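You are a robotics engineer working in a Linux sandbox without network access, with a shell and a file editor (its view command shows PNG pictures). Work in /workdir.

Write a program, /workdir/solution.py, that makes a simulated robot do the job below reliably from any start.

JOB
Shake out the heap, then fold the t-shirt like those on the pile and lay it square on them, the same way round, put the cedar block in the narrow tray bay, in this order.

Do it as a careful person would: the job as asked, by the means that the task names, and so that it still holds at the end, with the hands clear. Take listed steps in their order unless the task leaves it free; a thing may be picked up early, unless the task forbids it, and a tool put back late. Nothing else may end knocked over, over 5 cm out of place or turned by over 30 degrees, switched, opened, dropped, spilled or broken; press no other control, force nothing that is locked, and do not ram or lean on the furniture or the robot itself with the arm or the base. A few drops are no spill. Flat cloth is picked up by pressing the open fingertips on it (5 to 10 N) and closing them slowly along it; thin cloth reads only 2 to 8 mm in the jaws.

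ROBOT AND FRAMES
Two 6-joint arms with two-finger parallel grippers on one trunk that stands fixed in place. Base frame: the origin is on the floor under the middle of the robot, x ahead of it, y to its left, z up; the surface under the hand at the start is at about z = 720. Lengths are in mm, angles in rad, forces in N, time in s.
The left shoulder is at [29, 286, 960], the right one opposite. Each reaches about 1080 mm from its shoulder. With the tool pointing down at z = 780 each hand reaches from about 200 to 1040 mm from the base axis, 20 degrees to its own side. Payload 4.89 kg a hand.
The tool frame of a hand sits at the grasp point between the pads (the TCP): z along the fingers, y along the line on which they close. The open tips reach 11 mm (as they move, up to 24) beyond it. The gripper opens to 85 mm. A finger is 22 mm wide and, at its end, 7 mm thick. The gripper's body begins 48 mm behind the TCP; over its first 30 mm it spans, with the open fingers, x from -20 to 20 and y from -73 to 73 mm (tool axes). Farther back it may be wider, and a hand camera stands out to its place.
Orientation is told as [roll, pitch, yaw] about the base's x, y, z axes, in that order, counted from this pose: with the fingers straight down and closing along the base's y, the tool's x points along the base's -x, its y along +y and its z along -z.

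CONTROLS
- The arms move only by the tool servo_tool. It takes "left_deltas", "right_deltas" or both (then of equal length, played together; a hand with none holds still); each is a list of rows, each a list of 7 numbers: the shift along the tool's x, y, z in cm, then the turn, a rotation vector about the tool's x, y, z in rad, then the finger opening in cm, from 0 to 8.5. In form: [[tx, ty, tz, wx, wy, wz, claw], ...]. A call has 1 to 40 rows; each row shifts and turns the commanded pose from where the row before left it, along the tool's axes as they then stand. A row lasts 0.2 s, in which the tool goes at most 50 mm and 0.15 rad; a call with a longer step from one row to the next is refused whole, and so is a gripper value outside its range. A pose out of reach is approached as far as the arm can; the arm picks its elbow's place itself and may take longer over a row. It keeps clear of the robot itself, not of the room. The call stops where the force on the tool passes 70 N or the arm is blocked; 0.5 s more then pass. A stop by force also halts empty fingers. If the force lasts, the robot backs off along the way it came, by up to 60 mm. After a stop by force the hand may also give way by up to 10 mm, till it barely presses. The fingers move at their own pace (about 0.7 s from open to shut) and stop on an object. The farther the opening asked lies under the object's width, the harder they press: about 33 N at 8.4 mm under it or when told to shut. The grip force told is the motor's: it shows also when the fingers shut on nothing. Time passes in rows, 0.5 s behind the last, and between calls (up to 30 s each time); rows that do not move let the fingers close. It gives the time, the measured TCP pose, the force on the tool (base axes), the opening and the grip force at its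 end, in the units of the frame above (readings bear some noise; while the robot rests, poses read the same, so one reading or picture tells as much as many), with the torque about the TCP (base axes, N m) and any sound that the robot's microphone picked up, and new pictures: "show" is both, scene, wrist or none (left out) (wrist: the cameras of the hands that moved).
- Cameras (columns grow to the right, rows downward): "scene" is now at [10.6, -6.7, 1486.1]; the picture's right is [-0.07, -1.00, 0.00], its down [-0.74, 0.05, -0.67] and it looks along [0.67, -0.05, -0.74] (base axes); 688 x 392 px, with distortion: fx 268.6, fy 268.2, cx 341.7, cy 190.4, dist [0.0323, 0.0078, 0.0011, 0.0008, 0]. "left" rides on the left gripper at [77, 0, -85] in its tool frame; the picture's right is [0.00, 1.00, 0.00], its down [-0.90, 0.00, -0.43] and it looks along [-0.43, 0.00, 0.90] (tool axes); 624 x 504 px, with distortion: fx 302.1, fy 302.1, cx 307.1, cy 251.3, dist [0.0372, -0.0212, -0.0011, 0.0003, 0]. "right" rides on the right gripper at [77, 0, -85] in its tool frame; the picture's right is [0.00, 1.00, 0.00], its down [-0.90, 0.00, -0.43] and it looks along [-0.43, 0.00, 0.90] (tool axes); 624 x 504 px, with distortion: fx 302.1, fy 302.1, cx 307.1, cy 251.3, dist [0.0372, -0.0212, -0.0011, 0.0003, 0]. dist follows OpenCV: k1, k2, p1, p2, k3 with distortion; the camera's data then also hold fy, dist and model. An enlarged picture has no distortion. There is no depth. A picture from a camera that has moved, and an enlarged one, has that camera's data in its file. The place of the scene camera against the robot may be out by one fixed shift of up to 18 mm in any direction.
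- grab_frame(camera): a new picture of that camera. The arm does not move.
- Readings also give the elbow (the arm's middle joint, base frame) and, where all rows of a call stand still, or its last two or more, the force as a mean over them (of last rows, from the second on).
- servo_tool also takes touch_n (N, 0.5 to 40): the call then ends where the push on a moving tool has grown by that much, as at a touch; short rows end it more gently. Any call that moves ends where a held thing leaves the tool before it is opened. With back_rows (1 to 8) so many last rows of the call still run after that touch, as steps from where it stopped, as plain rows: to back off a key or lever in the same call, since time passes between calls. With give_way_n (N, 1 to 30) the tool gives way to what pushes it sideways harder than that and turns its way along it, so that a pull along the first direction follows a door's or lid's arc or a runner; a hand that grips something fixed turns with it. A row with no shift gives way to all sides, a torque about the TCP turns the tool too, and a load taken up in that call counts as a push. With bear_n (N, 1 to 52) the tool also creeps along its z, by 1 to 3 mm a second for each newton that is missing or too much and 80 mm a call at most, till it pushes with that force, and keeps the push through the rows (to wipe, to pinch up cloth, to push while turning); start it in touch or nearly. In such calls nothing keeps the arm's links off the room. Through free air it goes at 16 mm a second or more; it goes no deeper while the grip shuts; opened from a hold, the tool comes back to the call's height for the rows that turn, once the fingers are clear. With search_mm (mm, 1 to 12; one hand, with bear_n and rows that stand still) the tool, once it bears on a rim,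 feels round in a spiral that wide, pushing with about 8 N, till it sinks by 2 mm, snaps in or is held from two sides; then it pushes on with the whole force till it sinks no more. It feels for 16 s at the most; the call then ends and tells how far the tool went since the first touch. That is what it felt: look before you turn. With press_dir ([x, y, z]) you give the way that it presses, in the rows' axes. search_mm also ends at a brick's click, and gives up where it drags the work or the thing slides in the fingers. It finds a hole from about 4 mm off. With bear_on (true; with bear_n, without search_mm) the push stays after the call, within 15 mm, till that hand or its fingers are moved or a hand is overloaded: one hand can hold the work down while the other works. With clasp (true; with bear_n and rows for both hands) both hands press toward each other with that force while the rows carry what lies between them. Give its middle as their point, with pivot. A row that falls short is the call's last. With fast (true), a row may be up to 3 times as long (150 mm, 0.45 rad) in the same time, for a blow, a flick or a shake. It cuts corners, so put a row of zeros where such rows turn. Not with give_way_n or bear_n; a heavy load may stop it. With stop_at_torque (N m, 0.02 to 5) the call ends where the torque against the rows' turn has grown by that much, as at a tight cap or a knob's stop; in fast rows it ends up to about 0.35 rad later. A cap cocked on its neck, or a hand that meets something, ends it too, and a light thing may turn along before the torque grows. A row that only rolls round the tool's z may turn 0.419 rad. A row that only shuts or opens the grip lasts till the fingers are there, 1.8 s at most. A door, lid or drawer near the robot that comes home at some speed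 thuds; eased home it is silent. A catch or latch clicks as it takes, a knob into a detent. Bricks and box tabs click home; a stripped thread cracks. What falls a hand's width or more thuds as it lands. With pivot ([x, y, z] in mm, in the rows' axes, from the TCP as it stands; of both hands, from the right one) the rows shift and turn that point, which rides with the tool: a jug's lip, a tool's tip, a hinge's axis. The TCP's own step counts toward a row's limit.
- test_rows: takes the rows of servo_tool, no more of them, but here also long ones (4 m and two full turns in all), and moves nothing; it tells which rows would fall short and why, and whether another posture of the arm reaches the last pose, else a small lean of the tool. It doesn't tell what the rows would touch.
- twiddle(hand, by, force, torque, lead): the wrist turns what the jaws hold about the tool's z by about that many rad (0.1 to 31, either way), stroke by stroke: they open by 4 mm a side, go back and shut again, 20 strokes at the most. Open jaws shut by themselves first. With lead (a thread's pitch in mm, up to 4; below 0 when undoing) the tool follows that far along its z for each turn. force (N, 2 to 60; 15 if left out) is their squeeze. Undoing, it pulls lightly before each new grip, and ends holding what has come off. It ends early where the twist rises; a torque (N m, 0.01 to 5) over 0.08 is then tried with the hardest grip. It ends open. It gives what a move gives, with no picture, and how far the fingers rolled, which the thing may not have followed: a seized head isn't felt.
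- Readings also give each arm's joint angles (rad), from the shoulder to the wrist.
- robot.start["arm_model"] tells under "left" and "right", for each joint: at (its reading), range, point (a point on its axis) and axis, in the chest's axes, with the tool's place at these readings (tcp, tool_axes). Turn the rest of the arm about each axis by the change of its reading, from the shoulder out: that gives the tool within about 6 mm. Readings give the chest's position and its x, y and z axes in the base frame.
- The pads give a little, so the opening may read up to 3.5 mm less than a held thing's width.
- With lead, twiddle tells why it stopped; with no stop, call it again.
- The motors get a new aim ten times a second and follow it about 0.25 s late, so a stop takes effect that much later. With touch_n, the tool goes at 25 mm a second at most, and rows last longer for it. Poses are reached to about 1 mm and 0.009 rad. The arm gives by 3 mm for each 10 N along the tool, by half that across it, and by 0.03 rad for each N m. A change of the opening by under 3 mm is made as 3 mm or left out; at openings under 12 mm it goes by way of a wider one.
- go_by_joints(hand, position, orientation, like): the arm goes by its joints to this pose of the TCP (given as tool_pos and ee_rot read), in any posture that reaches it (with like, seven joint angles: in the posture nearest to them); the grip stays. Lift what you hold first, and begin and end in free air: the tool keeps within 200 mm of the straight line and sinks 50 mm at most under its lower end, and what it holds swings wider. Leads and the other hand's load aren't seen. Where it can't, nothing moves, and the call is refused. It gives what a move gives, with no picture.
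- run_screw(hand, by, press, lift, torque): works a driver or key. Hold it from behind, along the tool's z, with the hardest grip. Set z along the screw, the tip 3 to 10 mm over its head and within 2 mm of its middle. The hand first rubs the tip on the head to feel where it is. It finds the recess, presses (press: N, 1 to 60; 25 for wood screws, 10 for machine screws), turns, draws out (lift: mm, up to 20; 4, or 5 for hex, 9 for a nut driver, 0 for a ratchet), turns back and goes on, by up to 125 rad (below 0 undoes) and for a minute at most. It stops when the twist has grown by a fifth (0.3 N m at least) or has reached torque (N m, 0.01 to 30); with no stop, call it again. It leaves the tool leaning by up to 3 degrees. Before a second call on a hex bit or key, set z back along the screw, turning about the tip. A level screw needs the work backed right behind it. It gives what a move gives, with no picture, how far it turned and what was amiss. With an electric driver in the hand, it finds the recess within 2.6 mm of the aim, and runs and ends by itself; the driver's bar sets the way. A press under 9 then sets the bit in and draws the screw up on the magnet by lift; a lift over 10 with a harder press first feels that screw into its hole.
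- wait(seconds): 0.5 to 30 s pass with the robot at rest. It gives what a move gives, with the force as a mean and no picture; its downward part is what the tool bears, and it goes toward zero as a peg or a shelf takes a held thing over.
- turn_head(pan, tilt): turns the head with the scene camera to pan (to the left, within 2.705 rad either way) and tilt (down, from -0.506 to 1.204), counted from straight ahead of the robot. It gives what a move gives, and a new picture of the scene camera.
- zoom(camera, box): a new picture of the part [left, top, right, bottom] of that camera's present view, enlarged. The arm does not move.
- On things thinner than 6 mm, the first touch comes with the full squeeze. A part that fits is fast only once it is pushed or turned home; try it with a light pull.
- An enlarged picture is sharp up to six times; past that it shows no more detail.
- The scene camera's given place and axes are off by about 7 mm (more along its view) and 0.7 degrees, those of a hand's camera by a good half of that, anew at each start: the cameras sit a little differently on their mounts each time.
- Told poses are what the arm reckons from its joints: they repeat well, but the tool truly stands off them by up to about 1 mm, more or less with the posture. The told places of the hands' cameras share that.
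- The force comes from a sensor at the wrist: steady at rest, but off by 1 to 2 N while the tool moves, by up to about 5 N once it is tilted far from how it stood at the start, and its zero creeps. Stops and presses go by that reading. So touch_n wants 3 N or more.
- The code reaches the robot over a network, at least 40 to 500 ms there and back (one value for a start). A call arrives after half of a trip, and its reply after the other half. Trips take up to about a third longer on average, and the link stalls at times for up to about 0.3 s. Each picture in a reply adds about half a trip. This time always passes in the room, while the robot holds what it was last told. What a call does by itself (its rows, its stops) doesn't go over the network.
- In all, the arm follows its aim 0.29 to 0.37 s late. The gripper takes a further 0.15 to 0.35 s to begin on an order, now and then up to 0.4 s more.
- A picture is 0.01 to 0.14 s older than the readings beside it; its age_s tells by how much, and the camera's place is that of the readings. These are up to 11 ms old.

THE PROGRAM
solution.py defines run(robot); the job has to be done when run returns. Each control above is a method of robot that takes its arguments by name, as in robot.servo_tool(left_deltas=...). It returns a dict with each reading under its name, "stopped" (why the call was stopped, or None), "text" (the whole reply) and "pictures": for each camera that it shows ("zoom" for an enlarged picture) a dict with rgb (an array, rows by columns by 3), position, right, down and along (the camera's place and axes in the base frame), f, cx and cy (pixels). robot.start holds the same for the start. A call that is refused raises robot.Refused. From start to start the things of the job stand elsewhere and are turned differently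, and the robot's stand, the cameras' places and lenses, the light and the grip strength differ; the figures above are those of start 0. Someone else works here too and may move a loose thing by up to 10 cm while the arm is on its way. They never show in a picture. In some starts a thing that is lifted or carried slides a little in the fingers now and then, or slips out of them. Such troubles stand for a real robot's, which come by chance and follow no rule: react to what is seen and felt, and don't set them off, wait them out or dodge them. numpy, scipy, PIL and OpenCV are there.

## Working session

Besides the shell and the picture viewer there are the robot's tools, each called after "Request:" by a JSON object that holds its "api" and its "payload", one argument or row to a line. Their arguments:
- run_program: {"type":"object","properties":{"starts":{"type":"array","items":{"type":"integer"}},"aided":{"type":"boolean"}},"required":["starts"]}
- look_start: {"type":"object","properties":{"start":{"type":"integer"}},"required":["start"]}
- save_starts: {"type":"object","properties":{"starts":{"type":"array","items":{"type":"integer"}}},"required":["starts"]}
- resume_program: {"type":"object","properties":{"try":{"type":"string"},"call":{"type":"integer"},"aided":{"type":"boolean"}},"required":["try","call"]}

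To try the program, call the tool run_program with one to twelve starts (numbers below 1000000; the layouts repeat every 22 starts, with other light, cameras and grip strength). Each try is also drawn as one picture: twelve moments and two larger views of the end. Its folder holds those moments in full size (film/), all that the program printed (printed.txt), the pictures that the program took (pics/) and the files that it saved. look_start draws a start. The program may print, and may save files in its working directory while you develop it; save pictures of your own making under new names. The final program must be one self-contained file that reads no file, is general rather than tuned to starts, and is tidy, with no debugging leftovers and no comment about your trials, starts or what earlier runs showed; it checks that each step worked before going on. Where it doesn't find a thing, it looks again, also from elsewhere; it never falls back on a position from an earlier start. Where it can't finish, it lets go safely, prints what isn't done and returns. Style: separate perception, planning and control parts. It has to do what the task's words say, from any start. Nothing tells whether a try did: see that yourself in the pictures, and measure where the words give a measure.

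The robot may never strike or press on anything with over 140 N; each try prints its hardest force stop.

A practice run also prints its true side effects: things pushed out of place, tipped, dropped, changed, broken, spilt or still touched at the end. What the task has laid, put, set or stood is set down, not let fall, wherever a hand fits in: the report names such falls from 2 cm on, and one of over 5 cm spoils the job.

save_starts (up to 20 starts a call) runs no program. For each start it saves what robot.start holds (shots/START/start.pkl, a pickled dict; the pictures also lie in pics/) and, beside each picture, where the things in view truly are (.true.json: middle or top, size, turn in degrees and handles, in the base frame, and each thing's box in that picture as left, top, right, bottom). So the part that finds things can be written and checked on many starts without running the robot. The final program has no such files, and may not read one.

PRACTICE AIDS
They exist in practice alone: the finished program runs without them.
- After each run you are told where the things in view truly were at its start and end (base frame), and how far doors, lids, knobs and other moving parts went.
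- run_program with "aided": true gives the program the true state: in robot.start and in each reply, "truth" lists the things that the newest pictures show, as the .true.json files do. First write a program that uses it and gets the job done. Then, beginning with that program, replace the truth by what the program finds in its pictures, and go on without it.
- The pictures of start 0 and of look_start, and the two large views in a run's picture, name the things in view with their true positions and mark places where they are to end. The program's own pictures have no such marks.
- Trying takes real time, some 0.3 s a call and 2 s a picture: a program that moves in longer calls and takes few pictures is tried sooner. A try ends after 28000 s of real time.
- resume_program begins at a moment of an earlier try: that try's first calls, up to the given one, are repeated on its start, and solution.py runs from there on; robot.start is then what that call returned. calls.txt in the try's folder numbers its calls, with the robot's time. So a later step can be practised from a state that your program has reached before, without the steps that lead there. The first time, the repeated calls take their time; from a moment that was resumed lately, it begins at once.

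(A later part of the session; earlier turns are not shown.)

```bash
cd /workdir; cat src/a_base.py src/b_see.py
```

```text
"""Shake out a heaped t-shirt, fold it, lay it on the pile, then put the cedar block in the tray's narrow bay.

Parts: geometry, perception (pictures to places), planning (places to poses), control (poses to robot calls)
and the job that ties them together. Lengths are in mm and angles in rad, in the base frame.
"""
from dataclasses import dataclass, field, replace

import cv2
import numpy as np
from scipy.ndimage import binary_fill_holes, map_coordinates
from scipy.optimize import least_squares, minimize
from scipy.spatial.transform import Rotation

TABLE_Z = 720.0
HANDS = ("left", "right")
SIDE = {"left": 1.0, "right": -1.0}
OTHER = {"left": "right", "right": "left"}

# The flat shirt: u runs from the collar to the hem, v across.
HEM_U, BODY_V = 462.0, 170.0
HALF_SHIRT = np.array([(-3, 0), (-10, 50), (37, 140), (125, 258), (192, 207), (190, BODY_V), (HEM_U, BODY_V)], float)
SHIRT = np.vstack([HALF_SHIRT, HALF_SHIRT[:0:-1] * (1, -1)])
SLEEVE_TIP, HEM_CORNER = np.array([135.0, 250.0]), np.array([HEM_U, BODY_V])

# The table in the mat's frame: x away from the table's front edge, y to the left along it.
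MAT_SIZE, TABLE_X, TABLE_Y = (390.0, 360.0), (-230.0, 560.0), (-770.0, 395.0)
TRAY_SIZE, TRAY_RIM_Z, BAY_OFFSET, BAY_WIDTH, BAY_FLOOR_Z = (350.0, 245.0), TABLE_Z + 16, 143.0, 54.0, TABLE_Z + 4
PILE_Z, BLOCK_SIZE = TABLE_Z + 45, (70.0, 30.0, 22.0)


class Trouble(Exception):
    """A step did not work out."""


# ---------------------------------------------------------------- geometry

def norm(v):
    return float(np.linalg.norm(v))


def unit(v):
    return np.asarray(v, float) / (norm(v) + 1e-9)


def heading(angle):
    return np.array([np.cos(angle), np.sin(angle)])


def angle_of(v):
    return float(np.arctan2(v[1], v[0]))


def left_of(v):
    return np.array([-v[1], v[0]])


def wrap(angle, period=2 * np.pi):
    return (angle + period / 2) % period - period / 2


def at_height(xy, z):
    return np.array([xy[0], xy[1], z], float)


def rectangle(xs, ys):
    return np.array([(xs[0], ys[0]), (xs[1], ys[0]), (xs[1], ys[1]), (xs[0], ys[1])], float)


def outline_points(polygon, step):
    """Points at even steps along a closed polygon."""
    closed = np.vstack([polygon, polygon[:1]])
    along = np.r_[0, np.cumsum(np.linalg.norm(np.diff(closed, axis=0), axis=1))]
    at = np.arange(0, along[-1], step)
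    return np.c_[np.interp(at, along, closed[:, 0]), np.interp(at, along, closed[:, 1])]


@dataclass(frozen=True)
class Frame:
    """A place and a direction on the table."""
    origin: np.ndarray
    angle: float

    @property
    def axes(self):
        return np.array([heading(self.angle), left_of(heading(self.angle))])

    def world(self, local):
        return self.origin + np.asarray(local, float) @ self.axes

    def local(self, world):
        return (np.asarray(world, float) - self.origin) @ self.axes.T


@dataclass(frozen=True)
class Box(Frame):
    """A rectangle on the table, its length along the frame's direction."""
    length: float = 0.0
    width: float = 0.0

    def corners(self, margin=0.0):
        x, y = self.length / 2 + margin, self.width / 2 + margin
        return self.world(rectangle((-x, x), (-y, y)))

    def distance(self, points):
        """How far points lie outside the box; below zero inside it."""
        over = np.abs(self.local(points)) - (self.length / 2, self.width / 2)
        return np.linalg.norm(np.maximum(over, 0), axis=-1) + np.minimum(over.max(axis=-1), 0)

    def facing(self, angle):
        """The same rectangle, told with the one of its four directions that is nearest to the angle."""
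        quarters = round(wrap(angle - self.angle) / (np.pi / 2))
        size = (self.width, self.length) if quarters % 2 else (self.length, self.width)
        return Box(self.origin, wrap(self.angle + quarters * np.pi / 2), *size)


def box_around(points):
    centre, (length, width), degrees = cv2.minAreaRect(np.asarray(points, np.float32))
    return Box(np.array(centre), np.radians(degrees), length, width)


FINGERS_DOWN = np.diag([-1.0, 1.0, -1.0])


def leaning(lean):
    return Rotation.from_rotvec([lean[1], -lean[0], 0]).as_matrix()


@dataclass(frozen=True)
class Pose:
    """A hand: its TCP, its yaw, the lean of its fingers from straight down (a level vector) and its opening."""
    point: np.ndarray
    yaw: float = 0.0
    lean: np.ndarray = field(default_factory=lambda: np.zeros(2))
    opening: float = 0.0

    @property
    def xy(self):
        return self.point[:2]

    @property
    def axes(self):
        return leaning(self.lean) @ Rotation.from_rotvec([0, 0, self.yaw]).as_matrix() @ FINGERS_DOWN

    def but(self, **changes):
        return replace(self, **changes)

    def raised(self, height):
        return self.but(point=self.point + (0, 0, height))

    def toward(self, other, share):
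        return Pose(self.point + (other.point - self.point) * share, self.yaw + (other.yaw - self.yaw) * share,
                    self.lean + (other.lean - self.lean) * share, other.opening)

    @staticmethod
    def from_axes(point, axes, opening, near_yaw):
        lean = unit(axes[:2, 2]) * np.arccos(np.clip(-axes[2, 2], -1, 1))
        yaw = angle_of((leaning(lean).T @ axes @ FINGERS_DOWN)[:2, 0])
        return Pose(point, near_yaw + wrap(yaw - near_yaw), lean, opening)


# ---------------------------------------------------------------- perception

FINGER_SHADES = [np.array([(0, 400), (160, 303), (212, 303), (212, 375), (165, 504), (0, 504)]),
                 np.array([(624, 400), (464, 303), (402, 303), (402, 375), (450, 504), (624, 504)])]


def project(picture, points):
    """Pixels of points in the base frame."""
    offset = points - np.asarray(picture["position"], float)
    depth = np.maximum(offset @ np.asarray(picture["along"], float), 1e-3)
    x, y = offset @ np.asarray(picture["right"], float) / depth, offset @ np.asarray(picture["down"], float) / depth
    if picture.get("dist") is not None:
        k1, k2, p1, p2, k3 = picture["dist"]
        r2 = np.minimum(x * x + y * y, 3.0)
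        k = 1 + r2 * (k1 + r2 * (k2 + r2 * k3))
        x, y = x * k + 2 * p1 * x * y + p2 * (r2 + 2 * x * x), y * k + p1 * (r2 + 2 * y * y) + 2 * p2 * x * y
    return np.stack([picture["cx"] + picture["f"] * x, picture["cy"] + picture.get("fy", picture["f"]) * y], -1)


def sample(picture, points):
    """Colours at a grid of points, and which of them the picture shows; open fingers hide a part of a hand's."""
    pixels = np.clip(project(picture, points), -1e4, 1e4).astype(np.float32)
    free = np.ones(picture["rgb"].shape[:2], np.uint8)
    if picture.get("hand"):
        cv2.fillPoly(free, FINGER_SHADES, 0)
    colours = cv2.remap(np.ascontiguousarray(picture["rgb"]), pixels, None, cv2.INTER_LINEAR, None, cv2.BORDER_REPLICATE)
    return colours, cv2.remap(free, pixels, None, cv2.INTER_NEAREST) > 0


def tints(colours):
    """Red against green and blue against green, both free of brightness."""
    red, green, blue = np.moveaxis(cv2.GaussianBlur(colours.astype(np.float32), (0, 0), 0.8), -1, 0)
    return (red - green) / (red + green + 12), (blue - green) / (blue + green + 12)


def is_cloth(colours):
    red, blue = tints(colours)
    return (red > 0.115) & (blue > -0.04)


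def is_mat(colours):
    red, blue = tints(colours)
    return (red < -0.07) & (blue < -0.02)


def is_wood(colours):
    red, blue = tints(colours)
    return (red > 0.13) & (blue < -0.085)


class TopView:
    """Pictures laid onto a square of the table: columns run along x, rows along y."""

    def __init__(self, pictures, centre, reach, cell=2.0):
        self.pictures, self.cell = pictures, cell
        self.corner = np.asarray(centre, float) - reach
        steps = np.arange(0, 2 * reach, cell)
        self.grid = self.corner + np.stack(np.meshgrid(steps, steps), -1)

    def layer(self, picture, z):
        return sample(picture, np.dstack([self.grid, np.full(self.grid.shape[:2], z)]))

    def footprint(self, test, heights):
        """Where all pictures that show a spot agree on the colour at all these heights, and what is shown at all."""
        agreed, shown = np.ones(self.grid.shape[:2], bool), np.zeros(self.grid.shape[:2], bool)
        for picture in self.pictures:
            for z in heights:
                colours, free = self.layer(picture, z)
                agreed &= test(colours) | ~free
                shown |= free
        return agreed & shown, shown

    def blobs(self, mask, least_area):
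        """The connected parts of a mask, largest first."""
        count, labels, stats, _ = cv2.connectedComponentsWithStats(mask.astype(np.uint8))
        areas = stats[:, cv2.CC_STAT_AREA] * self.cell ** 2
        return [labels == k for k in sorted(range(1, count), key=lambda k: -areas[k]) if areas[k] >= least_area]

    def read(self, image, points):
        cells = (np.asarray(points, float) - self.corner) / self.cell
        return map_coordinates(image, [cells[..., 1], cells[..., 0]], order=1, mode="nearest")


def is_cut_off(mask, shown):
    border = np.pad(~shown[1:-1, 1:-1], 1, constant_values=True)
    return bool((cv2.dilate(mask.astype(np.uint8), np.ones((5, 5))) & border).sum() > 10)


def find_mat(view):
    """The rectangle of the mat, however it is turned."""
    points = np.zeros((0, 2))
    for part in view.blobs(view.footprint(is_mat, [TABLE_Z])[0], 1500):
        box = box_around(np.vstack([points, view.grid[part]]))
        if max(box.length, box.width) < MAT_SIZE[0] + 25 and min(box.length, box.width) < MAT_SIZE[1] + 25:
            points = np.vstack([points, view.grid[part]])
    mat = box_around(points) if len(points) else None
    return mat if mat and min(mat.length, mat.width) > MAT_SIZE[1] - 35 else None


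def camera_axes(picture):
    return np.array([picture[name] for name in ("right", "down", "along")], float)


def remounted(picture, error):
    """The picture with its camera shifted and turned by a mount error, told in the camera's own axes."""
    axes = camera_axes(picture)
    right, down, along = Rotation.from_rotvec(error[3:]).as_matrix().T @ axes
    return dict(picture, position=np.asarray(picture["position"], float) + error[:3] @ axes,
                right=right, down=down, along=along)


def calibrate_on_mat(pictures, mat):
    """The mount errors of the hands' cameras that make all their pictures agree on the mat, and that mat."""
    sightings = []
    for picture in pictures:
        view = TopView([picture], mat.origin, 340, 1.5)
        colours, free = view.layer(picture, TABLE_Z)
        green = is_mat(colours).astype(np.uint8)
        hidden = cv2.dilate((~free | is_cloth(colours) | is_wood(colours)).astype(np.uint8), np.ones((17, 17)))
        edge = (green > cv2.erode(green, np.ones((3, 3)))) & (hidden == 0) & (np.abs(mat.distance(view.grid)) < 20)
        points = view.grid[edge][::4]
        rays = (np.c_[points, np.full(len(points), TABLE_Z)] - picture["position"]) @ camera_axes(picture).T
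        sightings.append((picture, rays))
    spread = np.tile([4.0, 4.0, 4.0, 0.007, 0.007, 0.007], 2)

    def build(x):
        errors = dict(zip(HANDS, (x[:12] * spread).reshape(2, 6)))
        return errors, Box(mat.origin + x[12:14], mat.angle + x[14] / 200, mat.length + x[15], mat.width + x[16])

    def misses(x):
        errors, box = build(x)
        result = [x[:12], x[12:] / 20]
        for picture, rays in sightings:
            true = remounted(picture, errors[picture["hand"]])
            ways = rays @ camera_axes(true)
            hits = true["position"] + ways * ((TABLE_Z - true["position"][2]) / ways[:, 2:])
            off = box.distance(hits[:, :2])
            result.append(0.3 * off / (1 + (off / 3) ** 2) ** 0.25)
        return np.concatenate(result)

    return build(least_squares(misses, np.zeros(17), max_nfev=40).x)


def find_heap_and_pile(view, mat):
    """Rough places of the two patches of cloth near the mat; the heap is the nearer one."""
    parts = view.blobs(binary_fill_holes(view.footprint(is_cloth, [TABLE_Z + 40])[0]), 5000)
    places = sorted((view.grid[part].mean(axis=0) for part in parts), key=lambda p: norm(p - mat.origin))
    places = [p for p in places if norm(p - mat.origin) < 700]
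    return places[:2] if len(places) > 1 else None


def find_pile(view, near, top_z=PILE_Z):
    """The pile's top shirt, directed from its print to its collar."""
    cloth, shown = view.footprint(is_cloth, [top_z - 8])
    closed = cv2.morphologyEx(cloth.astype(np.uint8), cv2.MORPH_CLOSE, np.ones((int(16 / view.cell),) * 2))
    parts = view.blobs(binary_fill_holes(closed), 25000)
    if not parts:
        return None
    part = min(parts, key=lambda p: norm(view.grid[p].mean(axis=0) - near))
    pile = box_around(view.grid[part])
    printed = (pile.distance(view.grid) < -22) & ~cloth
    if is_cut_off(part, shown) or printed.sum() * view.cell ** 2 < 400:
        return None
    return pile.facing(angle_of(pile.origin - view.grid[printed].mean(axis=0)))


def find_tray(view, pile):
    """The tray under the pile, directed away from its narrow bay, from the bright lines of rim and divider."""
    colours, _ = view.layer(view.pictures[0], TRAY_RIM_Z)
    light = cv2.GaussianBlur(np.log(colours.min(axis=2).astype(np.float32) + 10), (0, 0), 0.8 / view.cell)
    ridge = np.minimum(cv2.morphologyEx(light, cv2.MORPH_TOPHAT, np.ones((int(9 / view.cell),) * 2)), 0.15)
    ridge = cv2.GaussianBlur(ridge, (0, 0), 1.2 / view.cell)
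    ridge[is_cloth(colours)] = 0
    x, y = TRAY_SIZE[0] / 2 - 2, TRAY_SIZE[1] / 2 - 2
    divider = np.linspace((BAY_WIDTH / 2 + 2 - BAY_OFFSET, -y), (BAY_WIDTH / 2 + 2 - BAY_OFFSET, y), 40)
    lines = np.vstack([outline_points(rectangle((-x, x), (-y, y)), 6), divider])

    def dimness(place):
        return -view.read(ridge, Frame(place[:2], place[2] / 150).world(lines)).mean()

    guesses = [np.r_[pile.world((-end * along, across)), 150 * (pile.angle + turn + (end < 0) * np.pi)]
               for end in (1, -1) for along in range(4, 50, 3) for across in range(-18, 19, 3)
               for turn in np.arange(-0.08, 0.081, 0.02)]
    start = min(guesses, key=dimness)
    best = minimize(dimness, start, method="Nelder-Mead", options={"initial_simplex": start + 2 * np.eye(4, 3)})
    return Box(best.x[:2], wrap(best.x[2] / 150), *TRAY_SIZE) if best.fun < -0.035 else None


def find_block(view, within, foot_z=TABLE_Z):
    """The block's footprint, with its length along its direction."""
    wood, shown = view.footprint(is_wood, [foot_z + 2, foot_z + BLOCK_SIZE[2] - 2])
    for part in view.blobs(wood & (within.distance(view.grid) < 0), 700):
        block = box_around(view.grid[part])
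        block = block if block.length > block.width else block.facing(block.angle + np.pi / 2)
        if abs(block.length - BLOCK_SIZE[0]) < 18 and abs(block.width - BLOCK_SIZE[1]) < 15 and not is_cut_off(part, shown):
            return block
    return None


class Cloth:
    """The loose shirt as seen from above."""

    def __init__(self, view, mask, plain, cut_off):
        self.view, self.mask, self.plain, self.cut_off = view, mask, plain, cut_off
        self.points = view.grid[mask]
        self.centre, self.area = self.points.mean(axis=0), len(self.points) * view.cell ** 2
        contour = max(cv2.findContours(mask.astype(np.uint8), cv2.RETR_EXTERNAL, cv2.CHAIN_APPROX_NONE)[0], key=len)
        self.outline = outline_points(view.corner + contour[:, 0] * view.cell, 3.0)
        outside, inside = (cv2.distanceTransform(m.astype(np.uint8), cv2.DIST_L2, 5) for m in (~mask, mask))
        self.gaps = (outside - inside) * view.cell

    def gap(self, points):
        """How far points lie off the cloth; below zero on it."""
        return self.view.read(self.gaps, points)

    def shows_print(self):
        marks = cv2.morphologyEx(((self.gaps < -12) & ~self.plain).astype(np.uint8), cv2.MORPH_OPEN, np.ones((3, 3)))
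        return marks.sum() * self.view.cell ** 2 > 500

    def tips(self, radius=45.0):
        """Corners that stick out: (place, direction into the cloth, share of a disc there that is cloth)."""
        size = 2 * int(radius / self.view.cell) + 1
        disc = cv2.getStructuringElement(cv2.MORPH_ELLIPSE, (size, size)).astype(np.float32)
        shares = self.view.read(cv2.filter2D(self.mask.astype(np.float32), -1, disc / disc.sum()), self.outline)
        lowest = np.min([np.roll(shares, k) for k in range(-10, 11)], axis=0)
        found = []
        for k in np.flatnonzero((shares <= lowest) & (shares < 0.42)):
            tip = self.outline[k]
            near = self.points[np.linalg.norm(self.points - tip, axis=1) < radius]
            found.append((tip, unit(near.mean(axis=0) - tip), float(shares[k])))
        return found

    def tip_near(self, place, within):
        tips = [tip for tip in self.tips() if norm(tip[0] - place) < within]
        return min(tips, key=lambda tip: norm(tip[0] - place)) if tips else None

    def edge_along(self, start, direction, span=330.0):
        """Where the cloth ends on the way from a point on it in this direction."""
        way = start + np.arange(0, span)[:, None] * direction
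        on = np.flatnonzero(self.gap(way) < 0)
        return way[on[-1]] if len(on) else start


def find_cloth(view, table, tray):
    plain, shown = view.footprint(is_cloth, [TABLE_Z + 3])
    plain &= (table.distance(view.grid) < 60) & (tray.distance(view.grid) > 4)
    closed = cv2.morphologyEx(plain.astype(np.uint8), cv2.MORPH_CLOSE, np.ones((4, 4)), borderValue=0)
    parts = view.blobs(binary_fill_holes(np.roll(closed, (-1, -1), (0, 1))), 6000)
    return Cloth(view, parts[0], plain, is_cut_off(parts[0], shown)) if parts else None


def hangs_print_toward(picture, left, right):
    """Whether the shirt that hangs by its hem between these two points shows its print to this camera."""
    across, drop = np.meshgrid(np.arange(-110, 110, 2.0), np.arange(200, 390, 2.0))
    points = (left + right) / 2 + across[..., None] * unit(left - right) - drop[..., None] * np.array([0, 0, 1])
    plain = is_cloth(sample(picture, points)[0])
    marks = cv2.morphologyEx((binary_fill_holes(plain) & ~plain).astype(np.uint8), cv2.MORPH_OPEN, np.ones((3, 3)))
    return marks.sum() * 4 > 350


@dataclass(frozen=True)
class Lie:
    """How the shirt lies: flat in this frame, but for the part beyond a crease, which is turned over."""
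    frame: Frame
    crease: Frame = None
    misfit: float = 0.0

    def beyond(self, points):
        return self.crease.local(points)[..., 0] if self.crease else np.full(np.shape(points)[:-1], -1.0)

    def place(self, points):
        """Where points of the flat shirt lie."""
        points = np.asarray(points, float)
        if self.crease:
            points = points - 2 * np.maximum(self.beyond(points), 0)[..., None] * heading(self.crease.angle)
        return self.frame.world(points)

    def layers(self):
        """The outlines of the flat part and of the turned one."""
        beyond, result = self.beyond(SHIRT), []
        for sign in (-1, 1):
            kept = []
            for k in range(len(SHIRT)):
                if sign * beyond[k] * sign * beyond[k - 1] < 0:
                    kept.append(SHIRT[k - 1] + (SHIRT[k] - SHIRT[k - 1]) * beyond[k - 1] / (beyond[k - 1] - beyond[k]))
                if sign * beyond[k] >= 0:
                    kept.append(SHIRT[k])
            result.append(self.place(kept) if len(kept) > 2 else None)
        return result

    def lies_free(self, point):
        """Whether a point of the shirt is clear of the other layer, or is an end of the crease."""
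        beyond = float(self.beyond(point))
        other = self.layers()[int(beyond < 0)]
        if other is None or abs(beyond) < 45:
            return True
        return cv2.pointPolygonTest(other.astype(np.float32), tuple(self.place(point)), True) < -22


class ShirtFit:
    """Fits the shirt's pattern, flat or with one crease, to the outline of the cloth."""
    CELL = 4.0

    def __init__(self, cloth):
        self.cloth = cloth
        self.corner = cloth.centre - 460
        steps = np.arange(0, 920, self.CELL)
        gaps = cloth.gap(self.corner + np.stack(np.meshgrid(steps, steps), -1))
        self.price = (np.sign(gaps) * np.minimum(1 + np.abs(gaps) / 25, 3)).astype(np.float32)
        self.all_missed = -float(self.price[gaps < 0].sum())

    def misfit(self, lie):
        """The area where pattern and cloth differ, counted more the deeper it is, as a share of the cloth's."""
        drawn = np.zeros(self.price.shape, np.uint8)
        for layer in lie.layers():
            if layer is not None:
                cv2.fillPoly(drawn, [np.round((layer - self.corner) / self.CELL * 16).astype(np.int32)], 255, cv2.LINE_AA, 4)
        return (float((self.price * drawn).sum()) / 255 + self.all_missed) * self.CELL ** 2 / self.cloth.area

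    def refined(self, lie):
        middle = np.array([220.0, 0.0])

        def build(x):
            angle = lie.frame.angle + x[2] / 200
            frame = Frame(lie.frame.world(middle) + x[:2] - Frame(np.zeros(2), angle).world(middle), angle)
            crease = lie.crease and Frame(lie.crease.world((x[3], 0)), lie.crease.angle + x[4] / 200)
            return Lie(frame, crease)

        count = 5 if lie.crease else 3
        best = minimize(lambda x: self.misfit(build(x)), np.zeros(count), method="Nelder-Mead",
                        options={"initial_simplex": 14 * np.eye(count + 1, count), "xatol": 0.7, "fatol": 1e-3})
        return replace(build(best.x), misfit=best.fun)

    def centred(self, lie):
        middle = np.mean(np.vstack([outline_points(x, 20) for x in lie.layers() if x is not None]), axis=0)
        return replace(lie, frame=Frame(lie.frame.origin + self.cloth.outline.mean(axis=0) - middle, lie.frame.angle))

    def flat(self):
        guesses = [self.centred(Lie(Frame(np.zeros(2), a))) for a in np.arange(0, 2 * np.pi, np.pi / 18)]
        return min(map(self.refined, sorted(guesses, key=self.misfit)[:3]), key=lambda lie: lie.misfit)

    def creased(self, held):
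        """The best lie with a crease between the two places where the hands let go."""
        rim, span, guesses = outline_points(SHIRT, 18), norm(held[1] - held[0]), []
        middle = (held[0] + held[1]) / 2
        toward = np.sign(left_of(held[1] - held[0]) @ (self.cloth.centre - middle))
        for a in rim:
            for b in rim[np.abs(np.linalg.norm(rim - a, axis=1) - span - 25) < 22]:
                angle = angle_of(held[1] - held[0]) - angle_of(b - a)
                crease = Frame((a + b) / 2, angle_of(-toward * left_of(b - a)))
                if crease.local((230.0, 0.0))[0] < 25:
                    guesses.append(Lie(Frame(middle - Frame(np.zeros(2), angle).world((a + b) / 2), angle), crease))
        best = []
        for guess in sorted(guesses, key=self.misfit):
            if len(best) < 6 and all(abs(wrap(guess.frame.angle - b.frame.angle)) > 0.3 for b in best):
                best.append(guess)
        return min(map(self.refined, best), key=lambda lie: lie.misfit) if best else None
```

```bash
cd /workdir; cat src/c_plan.py src/d_ctrl.py
```

```text
# ---------------------------------------------------------------- planning

SHOULDER = {hand: np.array([60.0, 420.0 * SIDE[hand], 960.0]) for hand in HANDS}
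UPPER_ARM, FOREARM, WRIST_LINK, TOOL_LENGTH = 425.0, 392.0, 100.0, 242.0
EASY_STRETCH, FULL_STRETCH = 797.0, 810.0
REST = {hand: Pose(np.array([470.0, 310.0 * SIDE[hand], 1050.0]), opening=85.0) for hand in HANDS}
TIP_REACH, PINCH_OPENING = 22.5, 36.0
FOLD_V = 110.0
SIDE_INSET, SIDE_SLACK, SIDE_LIFT, SIDE_LEAN, SIDE_OPENING, SIDE_Z = 12.0, 14.0, 0.75, 0.5, 36.0, 12.0
CROSS_INSET, CROSS_SLACK, CROSS_LIFT, CROSS_LEAN, CROSS_Z = 12.0, 14.0, 0.7, 0.5, 22.0
CARRY_INSET, CARRY_OPENING, CARRY_LEAN = 12.0, 50.0, 0.9


def distance_from(hand, xy):
    return np.linalg.norm(np.asarray(xy)[..., :2] - SHOULDER[hand][:2], axis=-1)


def bearing(hand, xy):
    return angle_of(np.asarray(xy)[:2] - SHOULDER[hand][:2])


def wrist_points(hand, point, lean):
    """The three wrist joints from the hand inward and the normal of the arm's plane; lean may be a stack."""
    tilt = np.linalg.norm(lean, axis=-1, keepdims=True)
    fingers = np.concatenate([lean * np.sinc(tilt / np.pi), -np.cos(tilt)], -1)
    centre = point - TOOL_LENGTH * fingers
    x, y, _ = np.moveaxis(centre - SHOULDER[hand], -1, 0)
    swing = np.arctan2(y, x) + SIDE[hand] * np.arcsin(134 / np.maximum(np.hypot(x, y), 140))
    normal = np.stack([-np.sin(swing), np.cos(swing), 0 * swing], -1)
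    link = np.cross(fingers, normal)
    inner = centre - WRIST_LINK * link / np.linalg.norm(link, axis=-1, keepdims=True)
    return centre, inner, inner + 127 * SIDE[hand] * normal, normal


def stretch(hand, point, lean):
    return np.linalg.norm(wrist_points(hand, point, lean)[2] - SHOULDER[hand], axis=-1)


def reaches(hand, pose, limit=FULL_STRETCH):
    return stretch(hand, pose.point, pose.lean) <= limit + 0.5


def leaned_to_reach(hand, pose, way=None, limit=EASY_STRETCH, most=1.45):
    """The pose with just as much more lean, outward or the given way, as the arm needs to get there."""
    if stretch(hand, pose.point, pose.lean) <= limit:
        return pose
    leans = pose.lean + np.arange(0, 1.5, 0.005)[:, None] * (heading(bearing(hand, pose.xy)) if way is None else way)
    leans = leans[np.linalg.norm(leans, axis=1) <= max(most, norm(pose.lean) + 1e-6)]
    return pose.but(lean=leans[np.argmin(np.maximum(stretch(hand, pose.point, leans), limit))])


def arm_spheres(hand, pose):
    """Centres and radii of spheres that cover the arm."""
    centre, inner, outer, normal = wrist_points(hand, pose.point, pose.lean)
    ahead, up, inward = np.array([normal[1], -normal[0], 0]), np.array([0, 0, 1.0]), -SIDE[hand] * normal
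    span = min(norm(outer - SHOULDER[hand]), UPPER_ARM + FOREARM - 1)
    rise = np.arctan2(outer[2] - SHOULDER[hand][2], (outer - SHOULDER[hand]) @ ahead)
    rise += np.arccos(np.clip((UPPER_ARM ** 2 + span ** 2 - FOREARM ** 2) / (2 * UPPER_ARM * span), -1, 1))
    elbow = SHOULDER[hand] + UPPER_ARM * (np.cos(rise) * ahead + np.sin(rise) * up)
    axes, width = pose.axes, 12 + pose.opening / 2

    def tool(*offset):
        return pose.point + axes @ offset

    links = [(SHOULDER[hand] + 138 * inward, elbow + 138 * inward, 62), (elbow, outer, 52), (outer, inner, 52),
             (inner + 0.4 * (inner - centre), centre, 50), (tool(0, 0, -TOOL_LENGTH - 30), tool(0, 0, -90), 48),
             (tool(0, -width, -45), tool(0, width, -45), 30), (tool(77, 0, -85), tool(50, 0, -120), 32)]
    return np.vstack([np.linspace(a, b, 9) for a, b, _ in links]), np.repeat([radius for *_, radius in links], 9)


def clearance(poses):
    """The gap between the two arms."""
    (a, radii_a), (b, radii_b) = (arm_spheres(hand, leaned_to_reach(hand, poses[hand])) for hand in HANDS)
    return float((np.linalg.norm(a[:, None] - b, axis=2) - radii_a[:, None] - radii_b).min())


def way_clearance(now, legs):
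    least = np.inf
    for leg in legs:
        then = {**now, **leg}
        least = min(least, *(clearance({h: now[h].toward(then[h], k) for h in HANDS}) for k in np.linspace(0.1, 1, 10)))
        now = then
    return least


def free_route(now, goals, free_hands):
    """Legs that take the hands to their goals without the arms meeting; free hands may step aside."""
    rest = {hand: REST[hand].but(opening=now[hand].opening) for hand in free_hands}
    one_by_one = [{hand: pose} for hand, pose in goals.items()]
    routes = [[goals], [{**rest, **goals}], one_by_one, one_by_one[::-1]]
    routes += [[rest] + route for route in routes]
    gaps = []
    for route in routes:
        gaps.append(way_clearance(now, route))
        if gaps[-1] > 10:
            break
    if max(gaps) < -12:
        raise Trouble("the arms are in each other's way")
    return routes[int(np.argmax(gaps))]


def usable_yaw(hand, xy, yaw, near=None):
    """Of the two yaws that give this line of closing, the one in the wrist's range that is nearer to the wish."""
    straight = bearing(hand, xy)
    first = straight + wrap(yaw - straight, np.pi)
    choices = [y for y in (first, first - np.pi, first + np.pi) if abs(y - straight) < 2.55]
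    return min(choices, key=lambda y: abs(y - (straight if near is None else near)))


def pinch_pose(hand, xy, closing, near_yaw=None, opening=PINCH_OPENING, least_lean=0.0):
    """Open fingertips on the table round a point, closing along the given line or as near to it as reach allows."""
    wanted, outward = usable_yaw(hand, xy, angle_of(closing) + np.pi / 2, near_yaw), bearing(hand, xy)
    for share in np.linspace(0, 1, 7):
        yaw = wanted + share * wrap(outward - wanted, np.pi)
        way = heading(outward + wrap(yaw - outward, np.pi))
        pose = leaned_to_reach(hand, Pose(at_height(xy, TABLE_Z + TIP_REACH), yaw, least_lean * way, opening), way, 792, 0.6)
        if reaches(hand, pose, EASY_STRETCH) and (norm(pose.lean) < 0.46 or share == 1):
            tilt = norm(pose.lean)
            tips = at_height(xy + way * min(8.0, 50 * tilt), TABLE_Z + 11 * np.sin(tilt))
            return pose.but(point=tips - TIP_REACH * pose.axes[:, 2])
    return None


def effort(poses):
    """A price for holding these poses: long reaches and arms close together are dear, the impossible is infinite."""
    if any(pose is None for pose in poses.values()):
        return np.inf
    price = sum(max(distance_from(hand, pose.xy) - 700, 0) ** 2 / 100 for hand, pose in poses.items())
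    gap = clearance(poses) if len(poses) == 2 else np.inf
    return price + 10 * max(60 - gap, 0) if gap > 0 else np.inf


def survey_poses(centre):
    """Two poses that look down at a place from its left and from its right."""
    middle = centre * min(1.0, 760 / norm(centre))
    ahead = angle_of(centre - (-400, 0))
    return {hand: Pose(at_height(middle + 125 * SIDE[hand] * left_of(heading(ahead)), 1170), ahead - SIDE[hand] * np.pi / 2,
                       opening=85.0) for hand in HANDS}


def look_pose(hand, xy, height, yaw=None):
    """A pose that has the place in the middle of what the hand's camera sees past its fingers."""
    yaw = bearing(hand, xy) if yaw is None else yaw
    for slant in np.arange(0.0, 0.8, 0.05):
        back = heading(bearing(hand, xy)) * height * np.tan(slant) + heading(yaw) * (0.2 * height - 77)
        pose = Pose(at_height(xy - back, TABLE_Z + height - 85), yaw, heading(bearing(hand, xy)) * slant, 85.0)
        if reaches(hand, pose, EASY_STRETCH):
            return pose
    return None


def calibration_poses(centre):
    """Views of the mat from different sides and heights."""
    ahead = angle_of(centre - (-400, 0))
    frame = Frame(centre * min(1.0, 760 / norm(centre)), ahead)
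    views = [survey_poses(centre)]
    for x, y, z, turn in ((-110, 125, 960, 0.0), (0, 185, 1100, 1.3)):
        views.append({hand: Pose(at_height(frame.world((x, y * SIDE[hand])), z), ahead + turn * SIDE[hand], opening=85.0)
                      for hand in HANDS})
    return [{hand: pose for hand, pose in view.items() if distance_from(hand, pose.xy) < 930} for view in views]


def table_of(mat):
    return Box(mat.world((np.mean(TABLE_X), np.mean(TABLE_Y))), mat.angle, np.ptp(TABLE_X), np.ptp(TABLE_Y))


def choose_work_frame(mat, tray, block):
    """Where the shirt is to lie flat, hem toward the robot: on the table, clear of things, and in both arms' reach."""
    rim, table = outline_points(SHIRT, 25), table_of(mat)
    needs = {hand: np.array([(450, 158 * s, 860), (450, -158 * s, 880), (150, 225 * s, 880), (150, 0, 920),
                             (0, 156 * s, 990), (90, 250 * s, 930)]) for hand, s in (("left", -1), ("right", 1))}

    def price(frame):
        edge = frame.world(rim)
        total = 6 * max(table.distance(edge).max() + 45, 0) ** 2 + 6 * max(45 - tray.distance(edge).min(), 0) ** 2
        if block is not None:
            total += 4 * max(50 - block.distance(frame.world(np.vstack([rim, rim * 0.7 + (70, 0)]))).min(), 0) ** 2
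        for hand, need in needs.items():
            total += (np.maximum(distance_from(hand, frame.world(need[:, :2])) - need[:, 2], 0) ** 2).sum()
        return total + (40 * wrap(frame.angle - np.pi)) ** 2 + 0.005 * norm(frame.world((230, 0)) - mat.origin) ** 2

    frames = [Frame(mat.world((x, y)) - 230 * heading(angle), angle) for x in range(-60, 201, 15)
              for y in range(-160, 201, 15) for angle in np.pi + np.arange(-1.2, 1.21, 0.1)]
    return min(frames, key=price)


def fold_arc(hand, start, end, lift, lean, count):
    """Poses that carry the fingertips from a pinch over to an end point along half an ellipse, leaning as they go."""
    poses, tips = [], start.point + TIP_REACH * start.axes[:, 2]
    for turn in np.linspace(0, np.pi, count + 1)[1:]:
        point = tips + (end - tips) * (1 - np.cos(turn)) / 2 + (0, 0, lift * np.sin(turn))
        pose = leaned_to_reach(hand, Pose(point + (0, 0, TIP_REACH), start.yaw, start.lean + lean * turn / np.pi))
        poses.append(pose.but(point=point - TIP_REACH * pose.axes[:, 2]))
    return poses


def plan_side_fold(frame, side, sleeve, hem):
    """The pinches and the legs that turn one side of the shirt over, the hand at the hem leaning out of the way."""
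    out, plans = side * left_of(heading(frame.angle)), []
    for near in HANDS:
        for away, over in ((0.0, 1), (0.15, 1), (0.3, 1), (0.3, 0.4), (0.45, 0.4), (0.45, 0)):
            spots = {near: hem, OTHER[near]: sleeve}
            poses = {hand: pinch_pose(hand, xy, out, None, SIDE_OPENING, away * (hand == near)) for hand, xy in spots.items()}
            if np.isinf(effort(poses)):
                continue
            arcs = {}
            for hand, xy in spots.items():
                radius = (xy - frame.origin) @ out - FOLD_V
                end = at_height(xy - (2 * radius - SIDE_SLACK) * out, TABLE_Z + SIDE_Z)
                arcs[hand] = fold_arc(hand, poses[hand], end, SIDE_LIFT * radius, SIDE_LEAN * out * (1 if hand == near else over), 12)
            legs = [{hand: arcs[hand][k] for hand in HANDS} for k in range(12)]
            gap = min(map(clearance, legs[2::3]))
            if gap > -10 and all(reaches(hand, arcs[hand][-1]) for hand in HANDS):
                plans.append((effort(poses) + 400 * away + 100 * (1 - over) + 40 * max(15 - gap, 0), poses, legs))
    if not plans:
        raise Trouble("a side of the shirt is out of reach")
    return min(plans, key=lambda plan: plan[0])[1:]


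# ---------------------------------------------------------------- control

class Arms:
    """Moves the hands through poses and feels what they hold."""
    ROW_SHIFT, ROW_TURN = 45.0, 0.145

    def __init__(self, robot):
        self.robot, self.reading = robot, robot.start
        self.holding = set()
        self.pose = {hand: Pose(np.zeros(3), opening=min(robot.start[hand + "_opening"], 85.0)) for hand in HANDS}
        self.follow(robot.start)

    def follow(self, reading):
        self.reading = reading
        for hand, pose in self.pose.items():
            axes = Rotation.from_euler("xyz", reading[hand + "_ee_rot"]).as_matrix() @ FINGERS_DOWN
            point = np.array(reading[hand + "_tool_pos"], float)
            self.pose[hand] = Pose.from_axes(point, axes, pose.opening, bearing(hand, point))

    def force(self, hand):
        return np.array(self.reading[hand + "_ft_force"], float)

    def gap(self, hand):
        return self.reading[hand + "_opening"]

    def rows(self, hand, poses):
        rows, last = [], self.pose[hand]
        for pose in poses:
            turn = Rotation.from_matrix(last.axes.T @ pose.axes).as_rotvec()
            rows.append([float(x) for x in (*(last.axes.T @ (pose.point - last.point) / 10), *turn, pose.opening / 10)])
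            last = pose
        return rows

    def steps(self, legs, shift):
        """The legs cut into steps that each fit into a row."""
        hands = [hand for hand in HANDS if any(hand in leg for leg in legs)]
        aim = {hand: self.pose[hand] for hand in hands}
        steps = {hand: [aim[hand]] for hand in hands}
        for leg in legs:
            goal = {**aim, **leg}
            count = max(1, *(int(np.ceil(norm(goal[h].point - aim[h].point) / shift)) for h in hands))
            for hand, poses in self.cut(aim, goal, {h: steps[h][-1] for h in hands}, count).items():
                steps[hand] += poses
            aim = goal
        return {hand: poses[1:] for hand, poses in steps.items()}

    def cut(self, aim, goal, last, count):
        """Equal steps from aim to goal, leaned where reach asks for it, and halved where that turns too fast."""
        def turn(a, b):
            return Rotation.from_matrix(a.axes.T @ b.axes).magnitude()

        count = max(count, *(int(np.ceil((abs(goal[h].yaw - aim[h].yaw) + 0.8 * norm(goal[h].lean - aim[h].lean)) / 0.135))
                             for h in aim))
        steps = {hand: [] for hand in aim}
        for share in np.arange(1, count + 1) / count:
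            now = {hand: self.within_reach(hand, aim[hand].toward(goal[hand], share)) for hand in aim}
            parts = max(1, *(int(np.ceil(turn(last[h], now[h]) / (0.93 * self.ROW_TURN))) for h in aim))
            for hand in aim:
                steps[hand] += [last[hand].toward(now[hand], k / parts) for k in range(1, parts + 1)]
            last = now
        return steps

    @staticmethod
    def within_reach(hand, pose):
        return leaned_to_reach(hand, pose, limit=FULL_STRETCH - 3)

    def move(self, *legs, shift=ROW_SHIFT, **options):
        """Goes through the legs, each a pose for one or both hands. Returns why it stopped early, if it did."""
        steps = self.steps(legs, shift)
        for first in range(0, len(next(iter(steps.values()))), 40):
            part = {hand: poses[first:first + 40] for hand, poses in steps.items()}
            reading = self.robot.servo_tool(**{h + "_deltas": self.rows(h, poses) for h, poses in part.items()}, **options)
            self.pose.update({hand: poses[-1] for hand, poses in part.items()})
            self.follow(reading)
            if reading["stopped"]:
                return reading["stopped"]
            if any(norm(self.pose[hand].point - poses[-1].point) > 15 for hand, poses in part.items()):
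                return "a hand fell short of its pose"
        return None

    def go(self, *legs, **options):
        """A move that has to go through, with all that is held still in the fingers."""
        stopped = self.move(*legs, **options)
        if any(self.gap(hand) < 1.0 for hand in self.holding):
            raise Trouble("what was held slipped out of the fingers")
        if stopped:
            raise Trouble(stopped)

    def travel(self, goals):
        """Takes empty hands to their goals, over the things on the table and round each other."""
        free = [hand for hand in HANDS if hand not in self.holding]
        up = {hand: self.pose[hand].raised(TABLE_Z + 110 - self.pose[hand].point[2]) for hand in free
              if self.pose[hand].point[2] < TABLE_Z + 100}
        self.go(*([up] if up else []), *free_route({**self.pose, **up}, goals, free))

    def grip(self, hands, opening):
        self.move({hand: self.pose[hand].but(opening=opening) for hand in hands})

    def press(self, poses, force):
        """Sets fingertips down at these poses and corrects their height till each bears about that force."""
        self.travel({hand: pose.raised(70) for hand, pose in poses.items()})
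        unloaded = {hand: self.force(hand)[2] for hand in poses}
        self.go({hand: pose.raised(16) for hand, pose in poses.items()},
                *({hand: pose.raised(height) for hand, pose in poses.items()} for height in (8, 3, 0)))
        for _ in range(5):
            loads = {hand: self.force(hand)[2] - unloaded[hand] for hand in poses}
            if all(0.5 * force < load < 2.2 * force for load in loads.values()):
                break
            self.go({hand: self.pose[hand].raised(-0.3 * force - (1.5 if load < 1 else 0)) for hand, load in loads.items()})

    def pinch(self, poses):
        """Pinches cloth off the table. Returns whether every hand got some."""
        self.press(poses, 5.5)
        self.move({hand: self.pose[hand].but(opening=0.0).raised(-1.5) for hand in poses})
        self.holding |= {hand for hand in poses if self.gap(hand) > 1.2}
        return self.holding >= set(poses)

    def let_go(self, hands, opening=26.0):
        """Opens the fingers and draws them back along themselves, then up."""
        self.holding -= set(hands)
        self.grip(hands, opening)
        back = {hand: self.pose[hand].but(point=self.pose[hand].point - 35 * self.pose[hand].axes[:, 2]) for hand in hands}
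        self.move(back, {hand: pose.raised(45 if pose.point[2] < 1000 else 0) for hand, pose in back.items()})

    def shake(self, way, strokes=2):
        """Shakes what hangs from the hands to and fro."""
        here = {hand: self.pose[hand] for hand in self.holding}
        away = {hand: pose.but(point=pose.point + way) for hand, pose in here.items()}
        self.go(*[away, away, here, here] * strokes, shift=140.0, fast=True)

    def pull_taut(self, most):
        """Draws the hands apart till the cloth between them is taut. Returns their distance."""
        left, right = self.pose["left"].point, self.pose["right"].point
        way, extra = unit(left - right), max(most - norm(left - right), 10) / 2
        stopped = self.move({h: self.pose[h].but(point=self.pose[h].point + SIDE[h] * way * extra) for h in HANDS},
                            shift=12.0, touch_n=3.5)
        ease = 4.0 if stopped else 0.0
        self.go({hand: self.pose[hand].but(point=self.pose[hand].point - SIDE[hand] * way * ease) for hand in HANDS})
        return norm(self.pose["left"].point - self.pose["right"].point)


class Eyes:
    """Takes pictures, moving the hands' cameras to where they see a place."""

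    def __init__(self, robot, arms):
        self.robot, self.arms = robot, arms
        self.errors = {hand: np.zeros(6) for hand in HANDS}

    def scene(self):
        return self.robot.grab_frame(camera="scene")["pictures"]["scene"]

    def turn_head(self, pan, tilt=0.8):
        return self.robot.turn_head(pan=float(pan), tilt=tilt)["pictures"]["scene"]

    def close_up(self, picture, point, radius):
        """An enlarged picture of the scene camera round a point."""
        column, row = project(picture, point)
        half = picture["f"] * radius / norm(point - picture["position"])
        height, width = picture["rgb"].shape[:2]
        box = np.clip([column - 1.7 * half, row - half, column + 1.7 * half, row + half], 0, [width, height] * 2)
        return self.robot.zoom(camera="scene", box=[int(x) for x in box])["pictures"]["zoom"]

    def from_poses(self, poses):
        if not poses or any(pose is None for pose in poses.values()):
            raise Trouble("no camera can be brought over the place")
        self.arms.travel(poses)
        pictures = {hand: self.robot.grab_frame(camera=hand)["pictures"][hand] for hand in poses}
        return [remounted(dict(picture, hand=hand), self.errors[hand]) for hand, picture in pictures.items()]

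    def over(self, centre):
        """Pictures of a place from both its sides; one hand takes both where the other cannot get there."""
        poses = survey_poses(centre)
        short = [hand for hand in HANDS if distance_from(hand, poses[hand].xy) > 930]
        if not short:
            return self.from_poses(poses)
        hand = OTHER[short[0]]
        return [picture for pose in poses.values() for picture in self.from_poses({hand: pose})]
```

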